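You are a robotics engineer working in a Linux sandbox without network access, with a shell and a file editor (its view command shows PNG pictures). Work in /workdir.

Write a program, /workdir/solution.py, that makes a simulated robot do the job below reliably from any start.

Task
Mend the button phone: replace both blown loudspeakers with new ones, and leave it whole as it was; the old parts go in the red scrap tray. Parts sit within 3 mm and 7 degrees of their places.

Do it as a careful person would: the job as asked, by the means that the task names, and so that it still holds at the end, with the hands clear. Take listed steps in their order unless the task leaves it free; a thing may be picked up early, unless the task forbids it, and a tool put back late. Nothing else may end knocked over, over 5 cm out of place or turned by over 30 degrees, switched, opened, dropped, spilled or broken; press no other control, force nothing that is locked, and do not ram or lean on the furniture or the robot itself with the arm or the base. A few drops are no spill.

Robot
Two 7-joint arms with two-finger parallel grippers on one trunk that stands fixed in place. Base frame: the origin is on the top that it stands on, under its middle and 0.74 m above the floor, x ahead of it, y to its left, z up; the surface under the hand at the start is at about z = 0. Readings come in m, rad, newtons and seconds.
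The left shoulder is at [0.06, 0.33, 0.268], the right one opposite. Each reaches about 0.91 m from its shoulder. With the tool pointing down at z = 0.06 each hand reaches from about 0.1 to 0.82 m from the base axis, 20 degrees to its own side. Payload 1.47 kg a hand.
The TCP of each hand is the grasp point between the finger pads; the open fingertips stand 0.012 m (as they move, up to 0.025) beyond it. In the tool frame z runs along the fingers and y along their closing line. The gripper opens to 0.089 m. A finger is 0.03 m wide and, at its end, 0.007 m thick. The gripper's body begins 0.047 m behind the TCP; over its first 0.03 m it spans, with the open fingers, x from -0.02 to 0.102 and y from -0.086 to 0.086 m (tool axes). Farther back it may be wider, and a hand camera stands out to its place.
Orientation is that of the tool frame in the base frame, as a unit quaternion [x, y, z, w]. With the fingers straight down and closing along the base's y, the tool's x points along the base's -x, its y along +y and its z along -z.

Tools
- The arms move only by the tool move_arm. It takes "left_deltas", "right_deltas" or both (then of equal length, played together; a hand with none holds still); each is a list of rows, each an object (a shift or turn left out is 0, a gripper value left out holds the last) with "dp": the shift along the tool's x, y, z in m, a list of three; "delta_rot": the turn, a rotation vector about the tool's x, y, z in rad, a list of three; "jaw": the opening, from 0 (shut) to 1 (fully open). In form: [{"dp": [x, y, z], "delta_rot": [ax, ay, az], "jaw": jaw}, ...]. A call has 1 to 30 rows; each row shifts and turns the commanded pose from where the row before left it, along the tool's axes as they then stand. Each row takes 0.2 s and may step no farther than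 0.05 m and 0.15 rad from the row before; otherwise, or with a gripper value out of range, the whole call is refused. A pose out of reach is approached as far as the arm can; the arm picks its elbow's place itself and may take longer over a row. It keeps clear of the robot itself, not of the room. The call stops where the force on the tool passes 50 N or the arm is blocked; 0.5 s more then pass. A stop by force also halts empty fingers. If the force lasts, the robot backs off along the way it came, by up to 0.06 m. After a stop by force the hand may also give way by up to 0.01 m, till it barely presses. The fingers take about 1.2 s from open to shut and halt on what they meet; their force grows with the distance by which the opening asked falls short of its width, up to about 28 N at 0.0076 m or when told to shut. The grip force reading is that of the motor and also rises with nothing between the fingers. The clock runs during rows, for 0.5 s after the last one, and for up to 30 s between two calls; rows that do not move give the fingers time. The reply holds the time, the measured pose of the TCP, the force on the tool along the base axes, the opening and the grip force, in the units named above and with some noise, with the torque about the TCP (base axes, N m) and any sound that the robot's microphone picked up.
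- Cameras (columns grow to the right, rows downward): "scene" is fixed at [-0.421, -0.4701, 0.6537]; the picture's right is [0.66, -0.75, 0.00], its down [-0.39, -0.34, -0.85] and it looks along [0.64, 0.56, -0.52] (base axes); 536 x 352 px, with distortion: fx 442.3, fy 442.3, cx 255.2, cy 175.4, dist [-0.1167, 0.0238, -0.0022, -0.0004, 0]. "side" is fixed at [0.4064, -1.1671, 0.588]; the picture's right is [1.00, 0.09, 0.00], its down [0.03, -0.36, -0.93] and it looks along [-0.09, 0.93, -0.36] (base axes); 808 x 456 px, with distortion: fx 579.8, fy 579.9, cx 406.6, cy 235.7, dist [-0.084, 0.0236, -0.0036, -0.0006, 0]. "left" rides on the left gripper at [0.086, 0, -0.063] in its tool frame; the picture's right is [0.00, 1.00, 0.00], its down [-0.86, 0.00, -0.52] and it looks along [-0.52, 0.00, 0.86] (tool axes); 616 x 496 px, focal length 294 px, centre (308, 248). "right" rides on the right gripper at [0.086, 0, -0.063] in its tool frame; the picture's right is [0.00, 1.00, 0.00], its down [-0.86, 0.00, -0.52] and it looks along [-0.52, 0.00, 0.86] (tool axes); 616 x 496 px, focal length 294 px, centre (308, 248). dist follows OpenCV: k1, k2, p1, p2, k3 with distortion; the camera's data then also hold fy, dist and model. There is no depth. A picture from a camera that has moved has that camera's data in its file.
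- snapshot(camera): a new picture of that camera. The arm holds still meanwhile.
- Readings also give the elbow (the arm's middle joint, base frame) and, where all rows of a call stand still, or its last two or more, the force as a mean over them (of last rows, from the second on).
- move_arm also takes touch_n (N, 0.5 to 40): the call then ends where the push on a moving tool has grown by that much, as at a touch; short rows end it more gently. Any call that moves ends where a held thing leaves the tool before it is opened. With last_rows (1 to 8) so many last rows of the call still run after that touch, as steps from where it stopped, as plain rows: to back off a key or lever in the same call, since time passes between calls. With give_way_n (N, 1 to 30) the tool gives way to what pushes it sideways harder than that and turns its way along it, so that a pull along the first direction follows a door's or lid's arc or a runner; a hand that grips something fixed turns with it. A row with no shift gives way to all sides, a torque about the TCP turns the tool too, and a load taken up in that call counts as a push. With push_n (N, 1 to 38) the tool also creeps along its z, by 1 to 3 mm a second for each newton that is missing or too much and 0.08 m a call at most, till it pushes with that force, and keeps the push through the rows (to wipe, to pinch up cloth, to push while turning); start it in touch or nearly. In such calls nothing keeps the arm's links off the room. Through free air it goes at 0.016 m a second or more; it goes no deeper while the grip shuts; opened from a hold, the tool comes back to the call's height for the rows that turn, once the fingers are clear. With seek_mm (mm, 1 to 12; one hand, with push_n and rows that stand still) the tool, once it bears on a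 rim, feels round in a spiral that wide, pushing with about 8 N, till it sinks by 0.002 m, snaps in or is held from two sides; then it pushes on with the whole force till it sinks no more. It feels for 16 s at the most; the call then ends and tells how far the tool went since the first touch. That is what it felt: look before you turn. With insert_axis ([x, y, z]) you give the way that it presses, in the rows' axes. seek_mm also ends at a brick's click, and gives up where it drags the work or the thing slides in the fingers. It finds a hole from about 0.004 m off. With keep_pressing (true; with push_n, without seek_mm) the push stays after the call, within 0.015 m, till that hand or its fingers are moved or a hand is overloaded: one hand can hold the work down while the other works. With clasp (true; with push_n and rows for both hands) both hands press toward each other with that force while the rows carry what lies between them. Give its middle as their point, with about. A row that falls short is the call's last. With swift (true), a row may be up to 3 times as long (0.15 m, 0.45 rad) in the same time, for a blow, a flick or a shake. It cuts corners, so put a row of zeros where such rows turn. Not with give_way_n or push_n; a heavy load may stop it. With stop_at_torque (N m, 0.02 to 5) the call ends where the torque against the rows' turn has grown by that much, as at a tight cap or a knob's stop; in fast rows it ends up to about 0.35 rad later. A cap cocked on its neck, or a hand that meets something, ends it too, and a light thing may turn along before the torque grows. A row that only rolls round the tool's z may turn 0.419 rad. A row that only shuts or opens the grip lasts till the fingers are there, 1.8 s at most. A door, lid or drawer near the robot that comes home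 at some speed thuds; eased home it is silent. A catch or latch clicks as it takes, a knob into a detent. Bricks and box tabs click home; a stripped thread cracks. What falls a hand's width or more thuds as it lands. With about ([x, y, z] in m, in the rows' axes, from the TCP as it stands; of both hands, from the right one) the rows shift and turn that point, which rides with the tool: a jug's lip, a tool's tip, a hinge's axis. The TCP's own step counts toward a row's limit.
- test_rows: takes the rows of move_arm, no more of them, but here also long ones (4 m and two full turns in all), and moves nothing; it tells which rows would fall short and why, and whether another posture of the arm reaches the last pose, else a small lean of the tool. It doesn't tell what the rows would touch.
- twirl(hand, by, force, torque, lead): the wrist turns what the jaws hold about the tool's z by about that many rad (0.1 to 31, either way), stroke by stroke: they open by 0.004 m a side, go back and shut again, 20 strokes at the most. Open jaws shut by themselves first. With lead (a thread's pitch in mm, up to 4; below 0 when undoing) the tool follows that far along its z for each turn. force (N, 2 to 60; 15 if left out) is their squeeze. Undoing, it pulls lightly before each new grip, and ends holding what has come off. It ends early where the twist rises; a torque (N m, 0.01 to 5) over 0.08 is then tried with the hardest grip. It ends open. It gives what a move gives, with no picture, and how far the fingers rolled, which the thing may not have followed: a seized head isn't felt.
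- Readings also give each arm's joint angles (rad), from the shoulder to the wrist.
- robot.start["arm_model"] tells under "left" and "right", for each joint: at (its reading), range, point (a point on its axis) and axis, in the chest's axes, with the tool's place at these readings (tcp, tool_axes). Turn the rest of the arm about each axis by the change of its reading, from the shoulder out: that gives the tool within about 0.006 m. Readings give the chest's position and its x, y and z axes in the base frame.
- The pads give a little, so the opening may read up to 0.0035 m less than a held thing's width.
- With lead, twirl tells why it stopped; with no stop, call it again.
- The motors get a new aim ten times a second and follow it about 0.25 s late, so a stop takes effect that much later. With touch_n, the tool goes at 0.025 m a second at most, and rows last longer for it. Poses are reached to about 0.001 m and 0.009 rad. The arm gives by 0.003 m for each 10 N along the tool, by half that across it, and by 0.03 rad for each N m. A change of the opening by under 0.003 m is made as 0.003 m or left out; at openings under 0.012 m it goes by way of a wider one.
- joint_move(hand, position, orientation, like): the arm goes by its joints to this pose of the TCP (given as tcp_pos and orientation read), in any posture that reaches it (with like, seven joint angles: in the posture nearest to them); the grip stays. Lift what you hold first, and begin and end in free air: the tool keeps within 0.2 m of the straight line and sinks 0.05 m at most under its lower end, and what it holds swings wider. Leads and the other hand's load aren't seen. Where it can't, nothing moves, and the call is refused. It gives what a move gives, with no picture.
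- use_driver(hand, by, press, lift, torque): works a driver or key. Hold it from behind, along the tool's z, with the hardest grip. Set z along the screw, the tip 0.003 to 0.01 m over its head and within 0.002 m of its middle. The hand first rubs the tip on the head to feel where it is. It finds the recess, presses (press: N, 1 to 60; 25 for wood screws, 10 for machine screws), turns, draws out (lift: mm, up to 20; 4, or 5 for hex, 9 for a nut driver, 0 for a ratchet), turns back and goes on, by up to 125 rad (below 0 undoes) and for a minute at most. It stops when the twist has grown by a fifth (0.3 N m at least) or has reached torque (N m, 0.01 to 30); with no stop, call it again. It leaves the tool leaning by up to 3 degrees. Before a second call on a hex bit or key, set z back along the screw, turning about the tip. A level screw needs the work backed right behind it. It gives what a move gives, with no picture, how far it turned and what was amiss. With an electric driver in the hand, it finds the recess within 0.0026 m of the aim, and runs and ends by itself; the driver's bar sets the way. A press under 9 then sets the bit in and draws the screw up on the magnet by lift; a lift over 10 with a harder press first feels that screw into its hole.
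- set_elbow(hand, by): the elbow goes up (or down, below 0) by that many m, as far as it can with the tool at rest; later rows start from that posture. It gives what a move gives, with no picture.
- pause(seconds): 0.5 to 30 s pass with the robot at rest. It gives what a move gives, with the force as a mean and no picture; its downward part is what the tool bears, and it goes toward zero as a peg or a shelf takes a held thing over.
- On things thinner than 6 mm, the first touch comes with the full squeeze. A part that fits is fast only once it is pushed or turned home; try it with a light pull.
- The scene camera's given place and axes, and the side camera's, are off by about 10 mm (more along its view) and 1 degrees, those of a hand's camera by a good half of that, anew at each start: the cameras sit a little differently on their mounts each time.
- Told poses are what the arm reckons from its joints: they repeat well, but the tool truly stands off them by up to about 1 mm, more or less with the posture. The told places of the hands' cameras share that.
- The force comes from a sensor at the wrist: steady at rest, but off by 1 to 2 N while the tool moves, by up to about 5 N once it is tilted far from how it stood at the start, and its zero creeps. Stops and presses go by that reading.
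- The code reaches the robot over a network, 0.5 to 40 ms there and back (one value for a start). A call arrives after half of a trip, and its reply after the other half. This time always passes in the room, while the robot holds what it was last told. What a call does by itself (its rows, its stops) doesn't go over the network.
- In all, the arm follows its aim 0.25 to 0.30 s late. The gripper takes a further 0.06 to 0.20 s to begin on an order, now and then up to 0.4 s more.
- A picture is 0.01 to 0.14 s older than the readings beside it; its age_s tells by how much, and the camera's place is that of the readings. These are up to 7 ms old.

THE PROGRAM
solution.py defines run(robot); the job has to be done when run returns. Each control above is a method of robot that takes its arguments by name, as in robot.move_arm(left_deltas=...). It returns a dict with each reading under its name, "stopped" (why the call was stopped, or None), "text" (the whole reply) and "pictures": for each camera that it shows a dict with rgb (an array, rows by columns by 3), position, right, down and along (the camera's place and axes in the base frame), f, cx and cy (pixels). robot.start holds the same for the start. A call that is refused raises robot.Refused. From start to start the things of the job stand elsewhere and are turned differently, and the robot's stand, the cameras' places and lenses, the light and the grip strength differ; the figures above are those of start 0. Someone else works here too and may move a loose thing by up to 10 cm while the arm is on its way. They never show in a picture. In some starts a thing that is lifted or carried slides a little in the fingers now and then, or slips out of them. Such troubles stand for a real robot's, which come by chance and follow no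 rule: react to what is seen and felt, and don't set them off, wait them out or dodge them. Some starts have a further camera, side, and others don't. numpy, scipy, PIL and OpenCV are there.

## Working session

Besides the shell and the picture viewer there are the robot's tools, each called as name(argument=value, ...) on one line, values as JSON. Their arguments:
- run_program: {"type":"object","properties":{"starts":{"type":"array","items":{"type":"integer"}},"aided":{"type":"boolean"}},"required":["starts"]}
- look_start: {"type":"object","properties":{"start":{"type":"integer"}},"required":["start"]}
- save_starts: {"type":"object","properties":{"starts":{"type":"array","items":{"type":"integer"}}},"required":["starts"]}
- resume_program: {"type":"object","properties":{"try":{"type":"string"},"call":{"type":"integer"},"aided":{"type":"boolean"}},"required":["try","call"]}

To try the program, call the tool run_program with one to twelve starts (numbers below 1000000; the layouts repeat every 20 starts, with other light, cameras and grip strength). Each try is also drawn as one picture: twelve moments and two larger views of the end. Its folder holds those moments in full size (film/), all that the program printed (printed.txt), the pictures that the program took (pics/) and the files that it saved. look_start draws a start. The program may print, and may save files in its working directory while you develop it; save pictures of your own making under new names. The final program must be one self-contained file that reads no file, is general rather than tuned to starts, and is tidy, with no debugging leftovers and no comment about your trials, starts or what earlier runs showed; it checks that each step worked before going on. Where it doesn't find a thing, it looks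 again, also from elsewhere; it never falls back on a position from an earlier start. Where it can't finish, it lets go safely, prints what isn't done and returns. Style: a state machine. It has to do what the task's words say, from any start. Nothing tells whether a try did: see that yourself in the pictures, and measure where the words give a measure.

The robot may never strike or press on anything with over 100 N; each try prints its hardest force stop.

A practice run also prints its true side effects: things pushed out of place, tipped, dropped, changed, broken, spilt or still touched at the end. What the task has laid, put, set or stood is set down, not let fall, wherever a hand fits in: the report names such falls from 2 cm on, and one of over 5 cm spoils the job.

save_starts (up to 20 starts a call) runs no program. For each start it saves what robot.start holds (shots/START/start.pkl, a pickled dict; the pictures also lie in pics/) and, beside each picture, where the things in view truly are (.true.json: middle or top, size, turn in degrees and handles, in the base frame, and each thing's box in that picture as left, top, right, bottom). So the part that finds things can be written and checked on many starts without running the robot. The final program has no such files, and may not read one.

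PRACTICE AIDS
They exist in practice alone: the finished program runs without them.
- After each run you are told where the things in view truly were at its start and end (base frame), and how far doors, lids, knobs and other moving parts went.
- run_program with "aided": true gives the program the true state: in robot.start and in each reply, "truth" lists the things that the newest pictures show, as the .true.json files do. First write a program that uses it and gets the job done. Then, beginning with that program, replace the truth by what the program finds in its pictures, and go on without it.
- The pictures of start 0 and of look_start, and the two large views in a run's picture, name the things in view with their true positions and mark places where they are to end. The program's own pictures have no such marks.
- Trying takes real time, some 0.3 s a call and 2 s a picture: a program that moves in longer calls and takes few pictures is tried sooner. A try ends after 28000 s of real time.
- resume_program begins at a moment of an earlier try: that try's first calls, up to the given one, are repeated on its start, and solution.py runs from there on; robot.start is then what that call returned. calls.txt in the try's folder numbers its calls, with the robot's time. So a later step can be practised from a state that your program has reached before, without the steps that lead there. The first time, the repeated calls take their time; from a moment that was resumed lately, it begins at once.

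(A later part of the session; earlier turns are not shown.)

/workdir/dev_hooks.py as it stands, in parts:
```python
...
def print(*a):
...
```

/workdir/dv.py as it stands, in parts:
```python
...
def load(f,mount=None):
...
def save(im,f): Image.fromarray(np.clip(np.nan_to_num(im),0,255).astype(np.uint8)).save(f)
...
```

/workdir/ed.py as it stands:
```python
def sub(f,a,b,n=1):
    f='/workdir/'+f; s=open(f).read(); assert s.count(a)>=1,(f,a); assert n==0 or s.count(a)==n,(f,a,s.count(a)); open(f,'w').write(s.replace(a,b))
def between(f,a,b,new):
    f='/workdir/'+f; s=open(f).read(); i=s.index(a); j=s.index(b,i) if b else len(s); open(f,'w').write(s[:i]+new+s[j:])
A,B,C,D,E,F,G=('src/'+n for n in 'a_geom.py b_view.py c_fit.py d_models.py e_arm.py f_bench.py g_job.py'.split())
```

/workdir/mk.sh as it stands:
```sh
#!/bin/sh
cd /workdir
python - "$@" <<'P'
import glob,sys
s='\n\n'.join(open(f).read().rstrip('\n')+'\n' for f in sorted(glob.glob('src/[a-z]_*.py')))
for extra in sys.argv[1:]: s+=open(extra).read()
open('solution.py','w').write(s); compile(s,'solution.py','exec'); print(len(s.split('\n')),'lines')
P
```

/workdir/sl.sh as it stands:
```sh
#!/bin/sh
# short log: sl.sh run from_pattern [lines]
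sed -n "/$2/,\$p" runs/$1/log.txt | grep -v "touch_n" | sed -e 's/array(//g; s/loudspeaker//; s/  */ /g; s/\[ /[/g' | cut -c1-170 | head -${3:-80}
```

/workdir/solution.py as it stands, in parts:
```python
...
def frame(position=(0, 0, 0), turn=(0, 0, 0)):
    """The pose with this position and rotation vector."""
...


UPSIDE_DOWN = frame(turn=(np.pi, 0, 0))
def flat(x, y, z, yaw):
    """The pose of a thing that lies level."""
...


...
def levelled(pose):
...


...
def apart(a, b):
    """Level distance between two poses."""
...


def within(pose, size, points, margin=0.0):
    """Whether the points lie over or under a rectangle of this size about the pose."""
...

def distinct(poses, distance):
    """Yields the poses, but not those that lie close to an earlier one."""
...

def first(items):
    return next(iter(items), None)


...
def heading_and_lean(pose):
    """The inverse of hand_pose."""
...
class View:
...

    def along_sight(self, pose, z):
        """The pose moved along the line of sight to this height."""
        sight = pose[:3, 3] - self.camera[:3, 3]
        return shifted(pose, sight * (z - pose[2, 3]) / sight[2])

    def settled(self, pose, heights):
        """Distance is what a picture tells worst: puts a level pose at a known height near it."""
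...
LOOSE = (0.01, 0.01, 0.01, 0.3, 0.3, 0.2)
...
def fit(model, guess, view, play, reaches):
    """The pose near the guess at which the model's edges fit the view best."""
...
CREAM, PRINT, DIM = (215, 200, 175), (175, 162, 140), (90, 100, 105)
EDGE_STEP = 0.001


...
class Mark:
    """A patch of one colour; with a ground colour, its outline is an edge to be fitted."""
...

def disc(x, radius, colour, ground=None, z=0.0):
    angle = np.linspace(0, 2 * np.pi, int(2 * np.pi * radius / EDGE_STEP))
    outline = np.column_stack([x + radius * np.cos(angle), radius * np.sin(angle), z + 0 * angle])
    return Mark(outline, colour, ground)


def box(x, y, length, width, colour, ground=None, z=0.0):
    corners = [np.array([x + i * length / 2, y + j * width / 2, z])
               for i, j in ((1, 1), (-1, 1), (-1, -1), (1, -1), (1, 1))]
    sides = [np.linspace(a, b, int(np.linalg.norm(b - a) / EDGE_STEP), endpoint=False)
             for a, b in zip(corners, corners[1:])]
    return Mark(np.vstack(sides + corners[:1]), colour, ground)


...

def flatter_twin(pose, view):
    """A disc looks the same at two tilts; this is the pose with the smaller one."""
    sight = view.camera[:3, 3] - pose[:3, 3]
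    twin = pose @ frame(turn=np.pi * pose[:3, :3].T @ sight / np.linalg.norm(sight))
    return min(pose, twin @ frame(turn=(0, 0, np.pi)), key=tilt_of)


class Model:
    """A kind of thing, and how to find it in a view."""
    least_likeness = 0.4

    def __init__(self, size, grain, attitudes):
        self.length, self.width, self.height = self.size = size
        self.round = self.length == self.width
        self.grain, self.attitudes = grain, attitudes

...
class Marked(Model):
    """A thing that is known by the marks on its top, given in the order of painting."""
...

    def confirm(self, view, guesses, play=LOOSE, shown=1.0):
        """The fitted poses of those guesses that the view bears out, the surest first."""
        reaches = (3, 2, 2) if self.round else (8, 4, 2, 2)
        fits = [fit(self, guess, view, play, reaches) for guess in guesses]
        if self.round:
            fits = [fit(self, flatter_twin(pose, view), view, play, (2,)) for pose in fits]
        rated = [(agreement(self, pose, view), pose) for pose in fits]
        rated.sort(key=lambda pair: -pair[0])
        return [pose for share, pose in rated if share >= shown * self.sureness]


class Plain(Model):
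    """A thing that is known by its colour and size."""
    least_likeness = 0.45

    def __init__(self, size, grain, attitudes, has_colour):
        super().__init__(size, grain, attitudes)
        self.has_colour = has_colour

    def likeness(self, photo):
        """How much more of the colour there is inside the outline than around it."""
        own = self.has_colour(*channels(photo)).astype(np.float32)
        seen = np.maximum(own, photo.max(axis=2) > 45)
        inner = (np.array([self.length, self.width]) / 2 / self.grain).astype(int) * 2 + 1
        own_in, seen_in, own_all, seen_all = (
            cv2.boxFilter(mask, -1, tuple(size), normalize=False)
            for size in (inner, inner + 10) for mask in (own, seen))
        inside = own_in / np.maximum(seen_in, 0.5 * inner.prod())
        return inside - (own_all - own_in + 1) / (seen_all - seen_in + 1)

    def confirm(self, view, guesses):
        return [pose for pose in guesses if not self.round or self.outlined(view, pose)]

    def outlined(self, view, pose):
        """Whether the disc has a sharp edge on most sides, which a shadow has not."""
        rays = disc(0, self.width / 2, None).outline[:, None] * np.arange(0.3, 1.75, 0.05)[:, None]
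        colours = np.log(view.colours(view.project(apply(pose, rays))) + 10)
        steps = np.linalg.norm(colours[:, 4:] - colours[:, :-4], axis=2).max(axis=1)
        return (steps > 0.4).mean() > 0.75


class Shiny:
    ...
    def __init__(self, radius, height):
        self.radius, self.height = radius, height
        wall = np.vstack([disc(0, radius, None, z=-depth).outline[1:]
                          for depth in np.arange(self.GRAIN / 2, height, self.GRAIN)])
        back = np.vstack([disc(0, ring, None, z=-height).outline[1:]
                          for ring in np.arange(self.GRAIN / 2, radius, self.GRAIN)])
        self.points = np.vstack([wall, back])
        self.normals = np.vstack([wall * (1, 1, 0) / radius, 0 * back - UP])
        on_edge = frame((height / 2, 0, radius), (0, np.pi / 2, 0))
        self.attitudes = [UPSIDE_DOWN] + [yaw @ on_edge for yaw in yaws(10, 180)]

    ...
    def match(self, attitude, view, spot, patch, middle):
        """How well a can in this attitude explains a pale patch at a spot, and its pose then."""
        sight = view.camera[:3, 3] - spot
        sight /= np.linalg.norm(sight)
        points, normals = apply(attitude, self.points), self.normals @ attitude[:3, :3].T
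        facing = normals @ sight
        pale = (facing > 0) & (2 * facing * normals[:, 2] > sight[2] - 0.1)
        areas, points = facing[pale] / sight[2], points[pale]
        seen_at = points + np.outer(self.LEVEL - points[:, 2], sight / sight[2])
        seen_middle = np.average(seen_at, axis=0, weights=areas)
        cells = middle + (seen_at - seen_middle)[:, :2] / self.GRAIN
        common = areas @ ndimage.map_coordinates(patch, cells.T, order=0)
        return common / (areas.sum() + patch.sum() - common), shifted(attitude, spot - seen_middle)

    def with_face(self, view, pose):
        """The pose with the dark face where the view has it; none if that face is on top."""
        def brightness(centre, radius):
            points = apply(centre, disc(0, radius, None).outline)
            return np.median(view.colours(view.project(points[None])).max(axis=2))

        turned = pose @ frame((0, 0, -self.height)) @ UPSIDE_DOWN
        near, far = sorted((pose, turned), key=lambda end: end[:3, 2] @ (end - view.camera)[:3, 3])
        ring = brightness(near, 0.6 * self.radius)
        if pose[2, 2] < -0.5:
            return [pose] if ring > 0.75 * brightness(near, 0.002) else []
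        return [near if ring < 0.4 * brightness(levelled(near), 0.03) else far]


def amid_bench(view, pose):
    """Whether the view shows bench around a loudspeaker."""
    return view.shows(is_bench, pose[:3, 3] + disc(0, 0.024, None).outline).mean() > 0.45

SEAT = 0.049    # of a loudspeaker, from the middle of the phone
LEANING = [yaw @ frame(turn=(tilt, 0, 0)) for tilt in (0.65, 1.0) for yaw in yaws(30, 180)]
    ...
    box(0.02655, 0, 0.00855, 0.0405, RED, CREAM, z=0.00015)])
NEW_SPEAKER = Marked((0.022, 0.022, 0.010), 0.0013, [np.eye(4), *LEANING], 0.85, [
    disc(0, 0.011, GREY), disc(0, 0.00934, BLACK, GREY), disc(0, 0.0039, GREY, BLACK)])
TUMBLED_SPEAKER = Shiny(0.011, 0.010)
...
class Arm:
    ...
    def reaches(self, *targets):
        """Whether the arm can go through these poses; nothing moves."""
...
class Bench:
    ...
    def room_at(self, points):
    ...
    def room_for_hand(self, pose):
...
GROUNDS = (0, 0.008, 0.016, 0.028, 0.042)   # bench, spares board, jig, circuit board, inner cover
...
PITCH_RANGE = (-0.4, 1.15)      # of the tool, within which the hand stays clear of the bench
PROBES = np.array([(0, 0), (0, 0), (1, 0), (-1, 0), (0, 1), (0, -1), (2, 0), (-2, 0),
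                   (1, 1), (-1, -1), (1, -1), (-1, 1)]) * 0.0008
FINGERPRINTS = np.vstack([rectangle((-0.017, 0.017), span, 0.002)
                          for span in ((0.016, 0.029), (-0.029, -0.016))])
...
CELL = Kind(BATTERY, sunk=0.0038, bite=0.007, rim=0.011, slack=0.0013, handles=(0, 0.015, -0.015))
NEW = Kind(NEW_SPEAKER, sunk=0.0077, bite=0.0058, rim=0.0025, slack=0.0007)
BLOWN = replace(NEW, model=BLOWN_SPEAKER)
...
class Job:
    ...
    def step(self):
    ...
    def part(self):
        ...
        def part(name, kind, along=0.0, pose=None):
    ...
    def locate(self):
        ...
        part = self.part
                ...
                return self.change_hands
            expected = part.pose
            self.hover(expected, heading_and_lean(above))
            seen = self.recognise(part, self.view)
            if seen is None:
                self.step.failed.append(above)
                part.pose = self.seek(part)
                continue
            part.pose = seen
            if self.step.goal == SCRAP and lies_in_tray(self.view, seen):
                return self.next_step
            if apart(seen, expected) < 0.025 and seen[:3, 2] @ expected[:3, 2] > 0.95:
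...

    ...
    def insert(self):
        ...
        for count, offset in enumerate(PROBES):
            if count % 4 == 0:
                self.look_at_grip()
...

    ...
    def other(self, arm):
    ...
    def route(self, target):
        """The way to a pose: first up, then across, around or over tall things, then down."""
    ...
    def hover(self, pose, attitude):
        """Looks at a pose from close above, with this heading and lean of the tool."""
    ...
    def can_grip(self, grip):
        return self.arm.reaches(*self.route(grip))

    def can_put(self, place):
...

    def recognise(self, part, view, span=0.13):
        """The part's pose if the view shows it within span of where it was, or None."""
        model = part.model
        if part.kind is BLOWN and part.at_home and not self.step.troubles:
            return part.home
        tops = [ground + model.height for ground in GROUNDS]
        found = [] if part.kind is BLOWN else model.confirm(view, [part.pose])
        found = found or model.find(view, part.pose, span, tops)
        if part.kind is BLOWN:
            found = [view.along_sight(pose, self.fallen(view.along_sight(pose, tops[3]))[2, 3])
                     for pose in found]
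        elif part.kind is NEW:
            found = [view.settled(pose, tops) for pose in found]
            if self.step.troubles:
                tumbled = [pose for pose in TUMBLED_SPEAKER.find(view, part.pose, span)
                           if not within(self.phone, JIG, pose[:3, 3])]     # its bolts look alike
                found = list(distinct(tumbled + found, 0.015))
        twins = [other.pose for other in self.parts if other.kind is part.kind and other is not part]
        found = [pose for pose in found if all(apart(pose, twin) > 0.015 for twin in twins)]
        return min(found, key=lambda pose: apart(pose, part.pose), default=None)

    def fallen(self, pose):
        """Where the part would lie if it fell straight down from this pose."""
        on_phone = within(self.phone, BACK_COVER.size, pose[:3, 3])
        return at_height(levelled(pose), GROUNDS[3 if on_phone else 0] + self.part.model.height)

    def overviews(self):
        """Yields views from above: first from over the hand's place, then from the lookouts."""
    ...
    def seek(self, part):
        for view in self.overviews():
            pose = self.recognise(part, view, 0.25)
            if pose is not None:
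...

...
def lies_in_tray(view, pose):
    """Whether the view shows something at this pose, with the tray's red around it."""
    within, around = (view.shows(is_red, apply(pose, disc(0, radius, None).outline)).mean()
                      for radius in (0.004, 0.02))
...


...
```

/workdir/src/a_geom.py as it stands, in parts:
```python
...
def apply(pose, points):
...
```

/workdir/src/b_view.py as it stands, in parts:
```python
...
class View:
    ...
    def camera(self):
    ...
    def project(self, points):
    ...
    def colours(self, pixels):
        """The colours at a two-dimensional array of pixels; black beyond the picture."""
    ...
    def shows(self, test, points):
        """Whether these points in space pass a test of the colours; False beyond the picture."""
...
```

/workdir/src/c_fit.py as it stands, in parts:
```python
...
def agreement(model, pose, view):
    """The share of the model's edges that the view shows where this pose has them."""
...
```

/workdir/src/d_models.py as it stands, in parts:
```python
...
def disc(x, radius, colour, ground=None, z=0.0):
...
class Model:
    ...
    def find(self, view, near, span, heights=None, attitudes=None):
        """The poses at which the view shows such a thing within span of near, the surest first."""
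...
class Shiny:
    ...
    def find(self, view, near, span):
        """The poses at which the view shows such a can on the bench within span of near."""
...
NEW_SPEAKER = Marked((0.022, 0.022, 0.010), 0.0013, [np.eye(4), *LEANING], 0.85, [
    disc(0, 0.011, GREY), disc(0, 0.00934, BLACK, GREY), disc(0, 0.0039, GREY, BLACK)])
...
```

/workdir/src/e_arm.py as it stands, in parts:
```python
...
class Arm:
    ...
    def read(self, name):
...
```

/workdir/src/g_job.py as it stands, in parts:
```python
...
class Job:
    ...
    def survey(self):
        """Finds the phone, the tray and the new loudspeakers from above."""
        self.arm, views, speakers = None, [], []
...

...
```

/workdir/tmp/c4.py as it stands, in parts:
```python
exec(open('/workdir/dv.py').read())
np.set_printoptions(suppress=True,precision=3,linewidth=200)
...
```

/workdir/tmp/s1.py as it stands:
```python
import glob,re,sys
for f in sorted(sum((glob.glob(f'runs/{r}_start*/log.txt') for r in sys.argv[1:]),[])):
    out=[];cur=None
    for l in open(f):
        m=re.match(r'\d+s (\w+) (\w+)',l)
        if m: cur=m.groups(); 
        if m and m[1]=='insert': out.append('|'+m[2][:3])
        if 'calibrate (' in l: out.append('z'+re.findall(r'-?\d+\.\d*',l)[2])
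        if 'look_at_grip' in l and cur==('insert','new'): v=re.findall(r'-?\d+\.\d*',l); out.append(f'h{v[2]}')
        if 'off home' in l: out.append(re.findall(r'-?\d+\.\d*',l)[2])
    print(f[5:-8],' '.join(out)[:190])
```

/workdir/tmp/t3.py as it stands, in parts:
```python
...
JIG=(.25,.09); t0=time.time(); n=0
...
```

View /workdir/tmp/a.png

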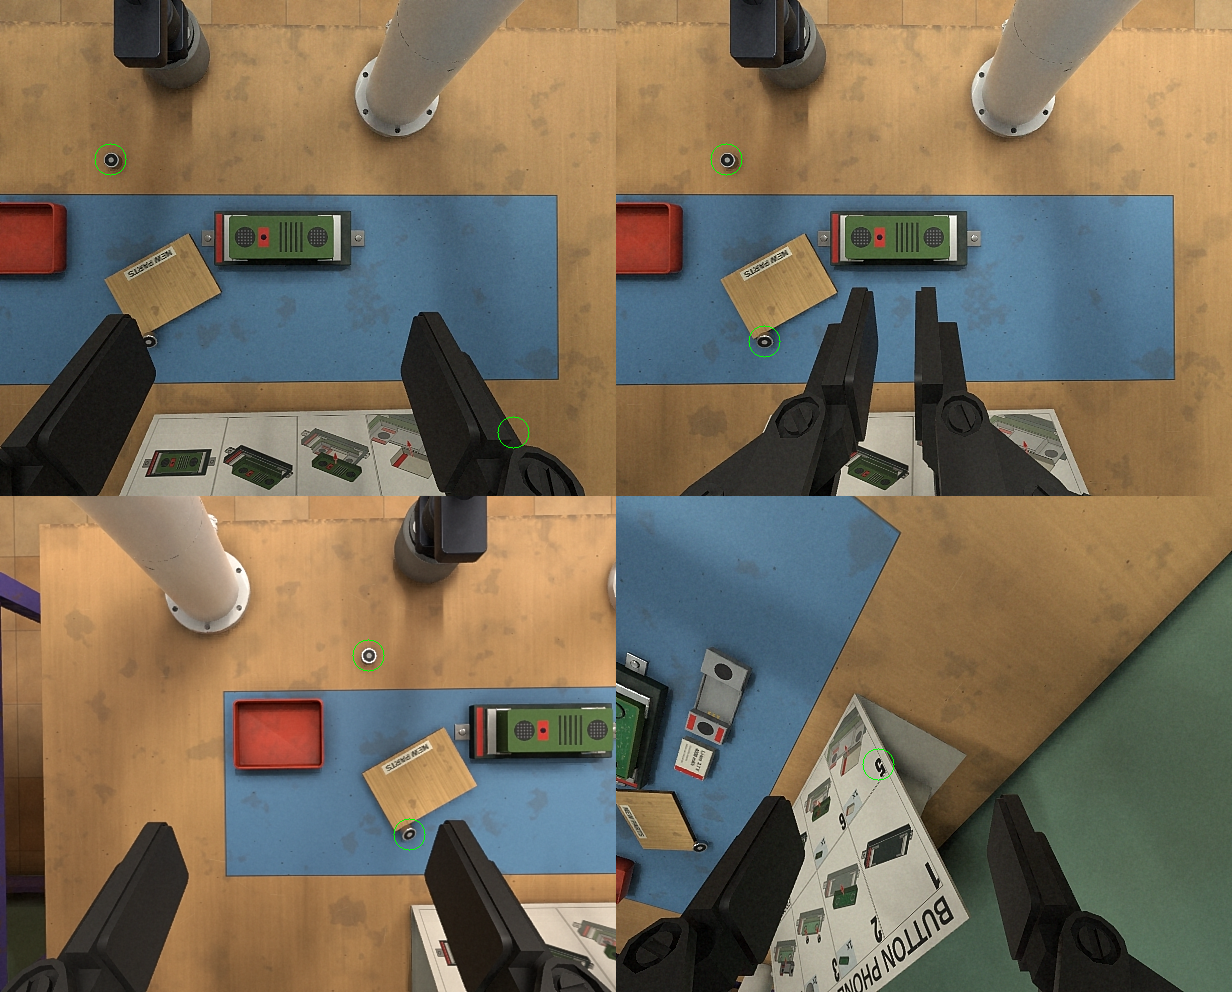

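```bash
cd /workdir && cat > tmp/t7.py <<'E'
exec(open('/workdir/dv.py').read())
np.set_printoptions(suppress=True,precision=2,linewidth=200)
NEW_SPEAKER.sureness=.75
rows=[];seen=set()
for run in sorted(glob.glob('runs/01[5-9]_start*')+glob.glob('runs/02*_start*'),reverse=True):
    s=run.split('start')[1]
    if s in seen: continue
    fs=sorted(glob.glob(run+'/v*.pkl'))
    if not fs: continue
    seen.add(s); k=0
    for f in fs:
        v=load(f)
        if v.tool[2,3]<.19 or not v.d.get('truth'): continue
        k+=1
        if k>8: break
        T=[t for t in v.d['truth'] if t['name']=='new loudspeaker']
        for p in NEW_SPEAKER.find(v,v.camera,.45,[.01]):
            sight=v.camera[:3,3]-p[:3,3]; sight/=np.linalg.norm(sight)
            d=min([np.linalg.norm(p[:2,3]-t['centre'][:2]) for t in T],default=1)
            col=lambda r:np.median(v.colours(v.project(apply(p,disc(0,r,None).outline))[None])[0,:,1])
            rows.append((d<.04,agreement(NEW_SPEAKER,p,v),sight@p[:3,2],v.shows(is_bench,p[:3,3]+disc(0,.024,None).outline).mean(),col(.0066)/col(.0015),col(.0015),p[2,3]*1e3,int(s),int(f[-7:-4])))
R=np.array(rows); np.save('tmp/t7.npy',R); T=R[R[:,0]==1]; F=R[R[:,0]==0]
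print(sorted(map(int,seen)),len(T),len(F)); print(np.percentile(T[:,1:7],[0,3,10,50,97,100],axis=0)); print(T[np.argsort(T[:,1])[:8]]); print(F[np.argsort(-F[:,1])[:14]])
E
python tmp/t7.py
```

```text
[0, 1, 2, 3, 4, 5, 6, 7, 8, 9, 10, 11, 12, 13, 14, 15, 16, 18, 19] 136 53
[[  0.82   0.62   0.56   0.14 107.19  -1.48]
 [  1.     0.67   0.79   0.16 109.67   0.29]
 [  1.     0.77   0.87   0.18 117.03   0.73]
 [  1.     0.88   1.     0.24 147.16   2.05]
 [  1.     0.98   1.     0.38 185.3    8.64]
 [  1.     0.99   1.     0.43 195.82  16.59]]
[[  1.     0.82   0.79   0.56   0.15 115.99   2.16  14.     1.  ]
 [  1.     0.96   0.82   1.     0.21 134.47   3.82  14.     1.  ]
 [  1.     0.99   0.63   0.95   0.14 124.12   1.43  16.     4.  ]
 [  1.     1.     0.9    1.     0.23 107.19   2.72   4.     1.  ]
 [  1.     1.     0.92   0.97   0.27 131.88   1.4    4.     3.  ]
 [  1.     1.     0.91   1.     0.24 107.41   1.7    4.     2.  ]
 [  1.     1.     0.9    1.     0.18 137.71   1.89   4.     4.  ]
 [  1.     1.     0.89   1.     0.17 121.07   2.48   4.     2.  ]]
[[  0.     1.     0.84   0.     0.63 206.8    3.66  13.    26.  ]
 [  0.     0.99   0.05   0.97   1.06  77.53  12.57   6.     2.  ]
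 [  0.     0.95   0.06   0.12   1.01 143.22  13.59  19.     1.  ]
 [  0.     0.95   0.57   0.03   0.21 145.34   4.81  16.     2.  ]
 [  0.     0.94   0.47   0.     0.15 177.96   4.44  14.    31.  ]
 [  0.     0.93   0.7    0.19   0.29 162.06   4.62  13.     1.  ]
 [  0.     0.93   0.57   0.04   0.2  145.94   4.55  16.     1.  ]
 [  0.     0.91   0.53   0.28   0.28 136.99  22.7   16.     2.  ]
 [  0.     0.91   0.78   0.14   0.33 218.8   17.7    1.     1.  ]
 [  0.     0.9    0.7    0.03   0.22 162.     5.67   2.     2.  ]
 [  0.     0.9    0.8    0.15   0.19 180.29   6.81  19.     1.  ]
 [  0.     0.9    0.69   0.21   0.32 165.88   8.29  13.     2.  ]
 [  0.     0.9    0.69   0.21   0.3  195.24   8.36   3.     4.  ]
 [  0.     0.89   0.68   0.21   0.29 167.02   8.92   3.     3.  ]]
```

```bash
cd /workdir && python - <<'E'
from ed import *
sub(B,'''    def along_sight(self, pose, z):''','''    def brightness(self, pose, radius):
        """The middling brightness along a circle about the pose."""
        points = apply(pose, circle(radius))
        return np.median(self.colours(self.project(points[None])).max(axis=2))

    def sight(self, point):
        """The direction from a point to the camera."""
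        way = self.camera[:3, 3] - point
        return way / np.linalg.norm(way)

    def along_sight(self, pose, z):''')
sub(B,'''        sight = pose[:3, 3] - self.camera[:3, 3]
        return shifted''','''        sight = self.sight(pose[:3, 3])
        return shifted''')
sub(A,'''def first(items):''','''def circle(radius, z=0.0):
    """Points on a level circle about the origin, about a millimetre apart; the last is the first."""
    angle = np.linspace(0, 2 * np.pi, int(2 * np.pi * radius / 0.001))
    return np.column_stack([radius * np.cos(angle), radius * np.sin(angle), z + 0 * angle])


def first(items):''')
between(D,'def disc(','def box(','''def disc(x, radius, colour, ground=None, z=0.0):
    return Mark(circle(radius, z) + (x, 0, 0), colour, ground)


''')
sub(D,"EDGE_STEP = 0.001\n","")
sub(D,"/ EDGE_STEP), endpoint","/ 0.001), endpoint")
between(D,'def flatter_twin','class Model:','')
between(D,'    def confirm(self, view, guesses, play=LOOSE','class Plain','''    def confirm(self, view, guesses, play=LOOSE, shown=1.0):
        """The fitted poses of those guesses that the view bears out, the surest first."""
        rated = sorted((self.rated_fit(view, guess, play) for guess in guesses),
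                       key=lambda pair: -pair[0])
        return [pose for share, pose in rated if share >= shown * self.sureness]

    def rated_fit(self, view, guess, play):
        pose = fit(self, guess, view, play, (8, 4, 2, 2))
        return agreement(self, pose, view), pose


class Ringed(Marked):
    """A small disc with a dark ring around a light middle."""

    def rated_fit(self, view, guess, play):
        pose = fit(self, guess, view, play, (3, 2, 2))
        sight = view.sight(pose[:3, 3])
        # A disc looks the same at two tilts; the smaller one is taken.
        twin = pose @ frame(turn=np.pi * sight @ pose[:3, :3]) @ flat(0, 0, 0, np.pi)
        pose = fit(self, min(pose, twin, key=tilt_of), view, play, (2,))
        ring, middle = (view.brightness(pose, share * self.width) for share in (0.3, 0.07))
        plain_to_see = sight @ pose[:3, 2] > 0.3 and ring < 0.6 * middle
        return plain_to_see * agreement(self, pose, view), pose


''')
sub(D,"disc(0, self.width / 2, None).outline[:, None]","circle(self.width / 2)[:, None]")
sub(D,'''        wall = np.vstack([disc(0, radius, None, z=-depth).outline[1:]
''','''        wall = np.vstack([circle(radius, -depth)[1:]
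''')
sub(D,"disc(0, ring, None, z=-height).outline[1:]","circle(ring, -height)[1:]")
sub(D,'''        sight = view.camera[:3, 3] - spot
        sight /= np.linalg.norm(sight)
''','''        sight = view.sight(spot)
''')
between(D,'    def with_face','SEAT = 0.049','''    def with_face(self, view, pose):
        """The pose with the dark face where the view has it; none if that face is on top."""
        turned = pose @ frame((0, 0, -self.height)) @ UPSIDE_DOWN
        far, near = sorted((pose, turned), key=lambda end: end[:3, 2] @ view.sight(pose[:3, 3]))
        ring = view.brightness(near, 0.6 * self.radius)
        if pose[2, 2] < -0.5:
            return [pose] if ring > 0.75 * view.brightness(near, 0.002) else []
        return [near if ring < 0.4 * view.brightness(levelled(near), 0.03) else far]


def amid_bench(view, pose):
    """Whether the view shows bench around a loudspeaker."""
    return view.shows(is_bench, pose[:3, 3] + circle(0.024)).mean() > 0.5


''')
sub(D,"NEW_SPEAKER = Marked((0.022, 0.022, 0.010), 0.0013, [np.eye(4), *LEANING], 0.85, [","NEW_SPEAKER = Ringed((0.022, 0.022, 0.010), 0.0013, [np.eye(4), *LEANING], 0.92, [")
sub(G,"apply(pose, disc(0, radius, None).outline)","apply(pose, circle(radius))")
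between(G,'    def recognise','    def fallen','''    def recognise(self, part, view, span=0.13):
        """The part's pose if the view shows it within span of where it was, or None."""
        if part.kind is BLOWN and part.at_home and not self.step.troubles:
            return part.home
        model, from_afar = part.model, view.camera[2, 3] > 0.25
        tops = [ground + model.height for ground in GROUNDS]
        found = [] if part.kind is BLOWN else model.confirm(view, [part.pose])
        found = found or model.find(view, part.pose, span, tops[::3] if from_afar else tops)
        if part.kind is BLOWN:
            found = [view.along_sight(pose, self.fallen(view.along_sight(pose, tops[3]))[2, 3])
                     for pose in found]
        elif part.kind is NEW:
            found = [view.settled(pose, tops) for pose in found
                     if not from_afar or amid_bench(view, pose) or self.over_jig(pose)]
            if self.step.troubles:
                tumbled = [pose for pose in TUMBLED_SPEAKER.find(view, part.pose, span)
                           if not self.over_jig(pose)]      # whose bolts look alike
                found = list(distinct(tumbled + found, 0.015))
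        twins = [other.pose for other in self.parts if other.kind is part.kind and other is not part]
        found = [pose for pose in found if self.bench.room_at(pose[None, :3, 3]) > 0
                 and all(apart(pose, twin) > 0.015 for twin in twins)]
        return min(found, key=lambda pose: apart(pose, part.pose), default=None)

    def over_jig(self, pose):
        return within(self.phone, JIG, pose[:3, 3])

''')
sub(G,"pose = self.recognise(part, view, 0.25)","pose = self.recognise(part, view, 0.25 if part.kind is BLOWN else 0.6)")
sub(G,'''            expected = part.pose
            self.hover(expected, heading_and_lean(above))
            seen = self.recognise(part, self.view)
            if seen is None:
                self.step.failed.append(above)
                part.pose = self.seek(part)
                continue
            part.pose = seen
''','''            expected = part.pose
            self.step.failed.append(above)
            self.hover(expected, heading_and_lean(above))
            seen = self.recognise(part, self.view)
            if seen is None:
                part.pose = self.seek(part)
                continue
            self.step.failed.pop()
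            part.pose = seen
''')
sub(G,"        return self.arm.reaches(*self.route(grip))\n","        return self.bench.room_for_hand(grip) > -0.06 and self.arm.reaches(*self.route(grip))\n")
sub(G,"rim=0.0025, slack=0.0007","rim=0.0031, slack=0.0011")
between(G,'PROBES = ','FINGERPRINTS','''# Offsets at which a part is offered to its place, the smallest first.
PROBES = 0.0008 * np.array(sorted(
    [(0, 0)] + [(x, y) for x in range(-3, 4) for y in range(-2, 3) if x * x + 2 * y * y < 10],
    key=lambda offset: np.hypot(offset[0], 1.2 * offset[1])))
''')
sub(G,"if count % 4 == 0:","if count % 6 == 0:")
E
grep -n "None).outline" src/*.py; ./mk.sh dev_hooks.py && python -c "
import solution as s; print((s.PROBES/.0008).round().astype(int).tolist())"; sed -i 's/disc(0,\(r\|.024\|.011\),None).outline/circle(\1)/g' tmp/t7.py tmp/t6.py; sed -i 's/sureness=.75/sureness=.92/' tmp/t7.py; python tmp/t7.py | tail -22; python tmp/t3.py | cut -c1-150
```

```text
1628 lines
[[0, 0], [0, 0], [-1, 0], [1, 0], [0, -1], [0, 1], [-1, -1], [-1, 1], [1, -1], [1, 1], [-2, 0], [2, 0], [-2, -1], [-2, 1], [2, -1], [2, 1], [0, -2], [0, 2], [-1, -2], [-1, 2], [1, -2], [1, 2], [-3, 0], [3, 0]]
[0, 1, 2, 3, 4, 5, 6, 7, 8, 9, 10, 11, 12, 13, 14, 15, 16, 18, 19] 135 4
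[[  0.96   0.62   0.71   0.14 107.19  -1.48]
 [  1.     0.67   0.79   0.16 109.66   0.28]
 [  1.     0.77   0.88   0.19 118.16   0.73]
 [  1.     0.88   1.     0.24 147.35   2.  ]
 [  1.     0.98   1.     0.38 185.31   8.66]
 [  1.     0.99   1.     0.43 195.82  16.59]]
[[  1.     0.96   0.82   1.     0.21 134.47   3.82  14.     1.  ]
 [  1.     0.99   0.63   0.95   0.14 124.12   1.43  16.     4.  ]
 [  1.     1.     0.91   1.     0.24 107.41   1.7    4.     2.  ]
 [  1.     1.     0.9    1.     0.23 107.19   2.72   4.     1.  ]
 [  1.     1.     0.92   0.97   0.27 131.88   1.4    4.     3.  ]
 [  1.     1.     0.92   0.96   0.27 121.78   1.67   4.     4.  ]
 [  1.     1.     0.9    1.     0.18 137.71   1.89   4.     4.  ]
 [  1.     1.     0.89   1.     0.17 121.07   2.48   4.     2.  ]]
[[  0.     0.95   0.57   0.03   0.21 145.34   4.81  16.     2.  ]
 [  0.     0.94   0.47   0.     0.15 177.96   4.44  14.    31.  ]
 [  0.     0.93   0.57   0.04   0.2  145.94   4.55  16.     1.  ]
 [  0.     0.93   0.7    0.19   0.29 162.06   4.61  13.     1.  ]]
022_start0/v020 0.09 [] [(array([408.78,   8.3 ,   0.  ]), array([ 0., -0., -1.]))]
022_start11/v020 0.09 [] [(array([432.9 , 209.53,   0.  ]), array([ 0., -0., -1.]))]
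023_start9/v035 0.11 [([0.153, 0.15, 0.005], 0), ([0.275, 0.111, 0.033], 0)] [(array([149.96,  13.57,  11.  ]), array([-1., -0., -0.]))]
290 0.038651893056672194
```

```bash
cd /workdir && grep -B6 -A14 "trouble.*held thing" runs/024_start14/log.txt | sed -e 's/array(//g; s/loudspeaker//; s/  */ /g; s/\[ /[/g' | cut -c1-200; ./sl.sh 024_start4 "DROP ('fit', 'inner" 60; echo "DROPS.update(_plan_for(2))" > tmp/k2.py; ./mk.sh dev_hooks.py exp2.py tmp/k2.py
```

```text
 look v018 [([0.275, 0.209, 0.033], -90.0, 0), ([0.275, 0.111, 0.033], -90.0, 0)]
 recognise ([275. , 110.9, 37.5, 0. , 0. , -90.2]), 'home', [0., 0., 0., 0., 0., 0.]))
113s grip blown left
 116.0 {'touch_n': 4} [275.4 111. 57.4] [0.1, 0.3, 0.2] 0.0344
120s scrap blown left
 121.7 row 8 (left hand): the held thing left the tool; the commanded pose is now the measured one [277.3 -75.5 78.4] [0.6, -0.1, 0.3] 0.0
trouble: the left hand did not arrive (stopped in row 8 (left hand): the held thing left the tool; the commanded pose is now the measured one)
122s recover blown left
122s locate blown left
 look v019 [([0.277, -0.015, 0.009], -76.0, 28)]
 recognise ([281.8, -21. , 10. , 0. , 0. , 0. ]), '', '')
 look v020 [([0.275, 0.209, 0.033], -90.0, 0), ([0.277, -0.015, 0.009], -76.0, 28)]
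 recognise ([280.3, -18. , 10. , 0. , 0. , 0. ]), '', '')
127s grip blown left
 132.4 {'touch_n': 4} row 7 (left hand): touch [272.3 -18. 32.5] [0.3, 0.5, 0.6] 0.0336
137s scrap blown left
 look v021 [([0.28, -0.224, 0.057], 19.0, 26)]
 find_tray [278.8 -224.5 12.5 0. 0. 90. ]
 144.7 {'touch_n': 4} [276.7 -211.1 41.4] [0.2, 0.1, 0.0] 0.0224
 146.7 {'touch_n': 3.0} row 7 (left hand): touch [276.6 -210.9 37.7] [0.4, -0.2, 0.8] 0.0224
 set_down [276. -202.6 14. 0. 0. -82.5]
DROP ('fit', 'inner cover') home 0
trouble: the inner cover has slipped out
293s recover inner cover left
294s locate inner cover left
 look v035 [([0.275, 0.16, 0.036], -91.0, 0)]
 recognise ([274.2, 161. , 44.6, -0.1, -0.5, -90.3]), 'home', [-0.3, -0.1, 1.4, -0.1, -0.5, -0.5]))
295s grip inner cover left
303s insert inner cover left
 look v036 [([0.275, 0.16, 0.053], -90.0, 1)]
 look_at_grip [-49.3 -0.3 -14.4 -0.1 -0.3 0.2]
 off home [-0.1 0.5 1.4 0.1 0.2 -0.2]
312s press inner cover left
 look v037 [([0.275, 0.16, 0.036], -90.0, 0)]
 lies_at_home (np.True_, [0.1, 0.4, 1.5, 0. , -0.4, -0. ]))
321s inspect inner cover left
 look v038 [([0.275, 0.16, 0.035], -90.0, 0)]
 lies_at_home (np.True_, [-0.1, 0.1, 0.3, 0. , -0.5, -0. ]))
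done: fit the inner cover
323s locate battery left
 look v039 [([0.365, 0.039, 0.006], -89.0, 0)]
 recognise ([364.6, 39.8, 12.2, -0.1, -0.2, -89.2]), '', '')
325s grip battery left
DROP ('fit', 'battery') home 0
trouble: the battery has slipped out
338s recover battery left
339s locate battery left
 look v040 [([0.275, 0.16, 0.036], -90.0, 0)]
 recognise ([274.8, 160.7, 42.3, -0.1, -0.3, -89.3]), 'home', [0.1, 0.5, -0.7, -0.1, -0.3, 0.5]))
341s grip battery left
348s insert battery left
 look v041 [([0.275, 0.159, 0.053], -90.0, 1)]
 look_at_grip [-0.1 -0.2 -17. 0. 0. -0. ]
 off home [0.1 0.1 0.2 -0.1 -0. -0.1]
357s inspect battery left
 look v042 [([0.275, 0.159, 0.036], -90.0, 0)]
 lies_at_home (np.True_, [0.6, 0.3, -0.6, -0.2, -0.4, 0. ]))
done: fit the battery
358s locate back cover left
 look v043 [([0.177, 0.146, 0.008], -90.0, 0)]
 recognise ([176.4, 146.7, 16.5, 0. , -0.5, -89.6]), '', '')
360s grip back cover left
DROP ('fit', 'back cover') home 0
trouble: the back cover has slipped out
373s recover back cover left
374s locate back cover left
 look v044 [([0.275, 0.16, 0.039], -89.0, 0)]
 recognise ([274.2, 160.9, 48.1, -0. , -0.4, -89. ]), 'home', [-0.2, -0.1, 1.3, -0. , -0.4, 0.8]))
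376s grip back cover left
386s insert back cover left
 look v045 [([0.275, 0.16, 0.054], -90.0, 1)]
 look_at_grip [-0.6 -0.1 -11.2 -0. -0.6 -0.3]
 off home [-0.1 0.3 1.8 0.1 0. 0.1]
394s press back cover left
 look v046 [([0.275, 0.16, 0.039], -90.0, 0)]
 lies_at_home (np.True_, [0.1, 0.4, 1.3, 0.1, -0.5, 0.3]))
408s inspect back cover left
 look v047 [([0.275, 0.16, 0.038], -90.0, 0)]
 lies_at_home (np.True_, [0. , 0.2, -0.1, 0. , -0.4, 0.3]))
done: fit the back cover
409s withdraw left
1651 lines
```

run_program(starts=[14,15,17], aided=true)

```text
start 14: the program ran to its end; ended at 396 s after 322 calls; force stops 0; side effects: none; picture: runs/025_start14/film.png
truly, at the start (base frame, m): new loudspeaker middle [0.16, -0.091, 0.005], turned -159.0 degrees; new loudspeaker middle [0.423, -0.035, 0.009], turned -114.0 degrees; button phone body middle [0.275, 0.16, 0.024], turned -90.0 degrees; green back cover middle [0.275, 0.16, 0.038], turned -90.0 degrees; red scrap tray top [0.275, -0.225, 0.004], turned -90.0 degrees; button phone leaflet middle [0.629, 0.181, 0.133], turned -90.0 degrees; spares board middle [0.345, -0.017, 0.004], turned -61.0 degrees; red scrap tray middle [0.275, -0.225, 0.013], turned -90.0 degrees
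truly, at the end (base frame, m): new loudspeaker middle [0.275, 0.111, 0.033], turned -145.0 degrees; new loudspeaker middle [0.275, 0.209, 0.033], turned 178.0 degrees; button phone body middle [0.275, 0.16, 0.024], turned -90.0 degrees; green back cover middle [0.275, 0.16, 0.038], turned -90.0 degrees; blown loudspeaker middle [0.274, -0.253, 0.009], turned -90.0 degrees; blown loudspeaker middle [0.276, -0.2, 0.009], turned -81.0 degrees; red scrap tray top [0.275, -0.225, 0.004], turned -90.0 degrees; spares board middle [0.345, -0.017, 0.004], turned -61.0 degrees; button phone leaflet middle [0.629, 0.181, 0.133], turned -90.0 degrees; mug middle [0.69, -0.46, 0.048], turned 50.0 degrees
real 984s; done 11; ['trouble: the back cover has slipped out', 'trouble: the inner cover has slipped out', 'trouble: the blown loudspeaker has slipped out', 'trouble: the new loudspeaker sits badly between the fingers', 'trouble: the inner cover has slipped out', 'trouble: the battery has slipped out']

start 15: the program ran to its end; ended at 388 s after 319 calls; force stops 0; side effects: none; picture: runs/025_start15/film.png
truly, at the start (base frame, m): new loudspeaker middle [0.205, -0.085, 0.013], turned -148.0 degrees; new loudspeaker middle [0.13, -0.007, 0.013], turned -97.0 degrees; button phone body middle [0.275, 0.16, 0.024], turned -90.0 degrees; green back cover middle [0.275, 0.16, 0.038], turned -90.0 degrees; red scrap tray top [0.275, -0.225, 0.004], turned -90.0 degrees; red scrap tray middle [0.275, -0.225, 0.013], turned -90.0 degrees; button phone leaflet middle [0.588, 0.273, 0.133], turned -89.0 degrees; spares board middle [0.172, -0.045, 0.004], turned -101.0 degrees
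truly, at the end (base frame, m): new loudspeaker middle [0.275, 0.111, 0.033], turned -143.0 degrees; button phone body middle [0.275, 0.16, 0.024], turned -90.0 degrees; green back cover middle [0.275, 0.16, 0.038], turned -90.0 degrees; blown loudspeaker middle [0.279, -0.203, 0.009], turned -74.0 degrees; red scrap tray top [0.275, -0.225, 0.004], turned -90.0 degrees; spares board middle [0.172, -0.045, 0.004], turned -101.0 degrees; button phone leaflet middle [0.588, 0.273, 0.133], turned -89.0 degrees
real 961s; done 10; ['trouble: the back cover has slipped out', 'trouble: the inner cover has slipped out', 'trouble: the blown loudspeaker has slipped out', 'trouble: the inner cover has slipped out', 'trouble: the battery has slipped out']

start 17: the program ran to its end; ended at 421 s after 333 calls; force stops 0; side effects: none; picture: runs/025_start17/film.png
truly, at the start (base frame, m): new loudspeaker middle [0.131, 0.066, 0.005], turned -13.0 degrees; new loudspeaker middle [0.349, 0.124, 0.005], turned -175.0 degrees; button phone body middle [0.275, 0.16, 0.024], turned -90.0 degrees; green back cover middle [0.275, 0.16, 0.038], turned -90.0 degrees; red scrap tray top [0.275, -0.225, 0.004], turned -90.0 degrees; button phone leaflet middle [0.517, 0.091, 0.133], turned -98.0 degrees; spares board middle [0.275, -0.06, 0.004], turned -90.0 degrees; red scrap tray middle [0.275, -0.225, 0.013], turned -90.0 degrees
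truly, at the end (base frame, m): new loudspeaker middle [0.275, 0.111, 0.033], turned -37.0 degrees; new loudspeaker middle [0.275, 0.21, 0.033], turned -98.0 degrees; button phone body middle [0.275, 0.16, 0.024], turned -90.0 degrees; green back cover middle [0.275, 0.16, 0.038], turned -90.0 degrees; blown loudspeaker middle [0.284, -0.254, 0.009], turned -90.0 degrees; blown loudspeaker middle [0.281, -0.209, 0.015], turned 129.0 degrees; red scrap tray top [0.275, -0.225, 0.004], turned -90.0 degrees; button phone leaflet middle [0.517, 0.091, 0.133], turned -98.0 degrees; spares board middle [0.275, -0.06, 0.004], turned -90.0 degrees
real 1067s; done 10; ['trouble: the back cover has slipped out', 'trouble: the inner cover has slipped out', 'trouble: the blown loudspeaker has slipped out', 'trouble: the inner cover has slipped out', 'trouble: the battery has slipped out']
```

```bash
cd /workdir && python tmp/s1.py 025; grep -h feel_depth runs/025*/log.txt
cp -r src old/src_025; ./mk.sh dev_hooks.py
```

```text
025_start14 z45.4 |new h-19.5 3.7 0.2 |new |new h-19.1 3.9 0.5 |inn 1.3 |bat 0.2 |bac 1.2
025_start15 z44.9 |new h-20.2 4.1 1.9 2.2 0.1 |new h-19.9 3.8 1.6 3.1 0.4 |inn 2.8 1.4 |bat -0. |bac 1.3
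025_start17 z45.8 |new h-18.5 3.9 0.5 |new h-18.6 3.7 0.2 |inn 3.2 1.6 |bat 1.6 7.9 10.1 8.9 10.5 6.5 9.6 6.8 0.7 |bac 1.6
    feel_depth [ -0.9   0.1 -20.1  -0.   -0.2  -0. ]
    feel_depth [ -0.1   0.1 -19.9   0.1  -0.1   0. ]
    feel_depth [ -1.4   0.1 -21.3  -0.1  -0.4  -0. ]
    feel_depth [ -1.    0.1 -20.6  -0.2  -0.2   0. ]
    feel_depth [ -0.2  -0.  -19.3   0.   -0.5   0. ]
    feel_depth [ -0.1   0.  -19.2  -0.2   0.    0. ]
1628 lines
```

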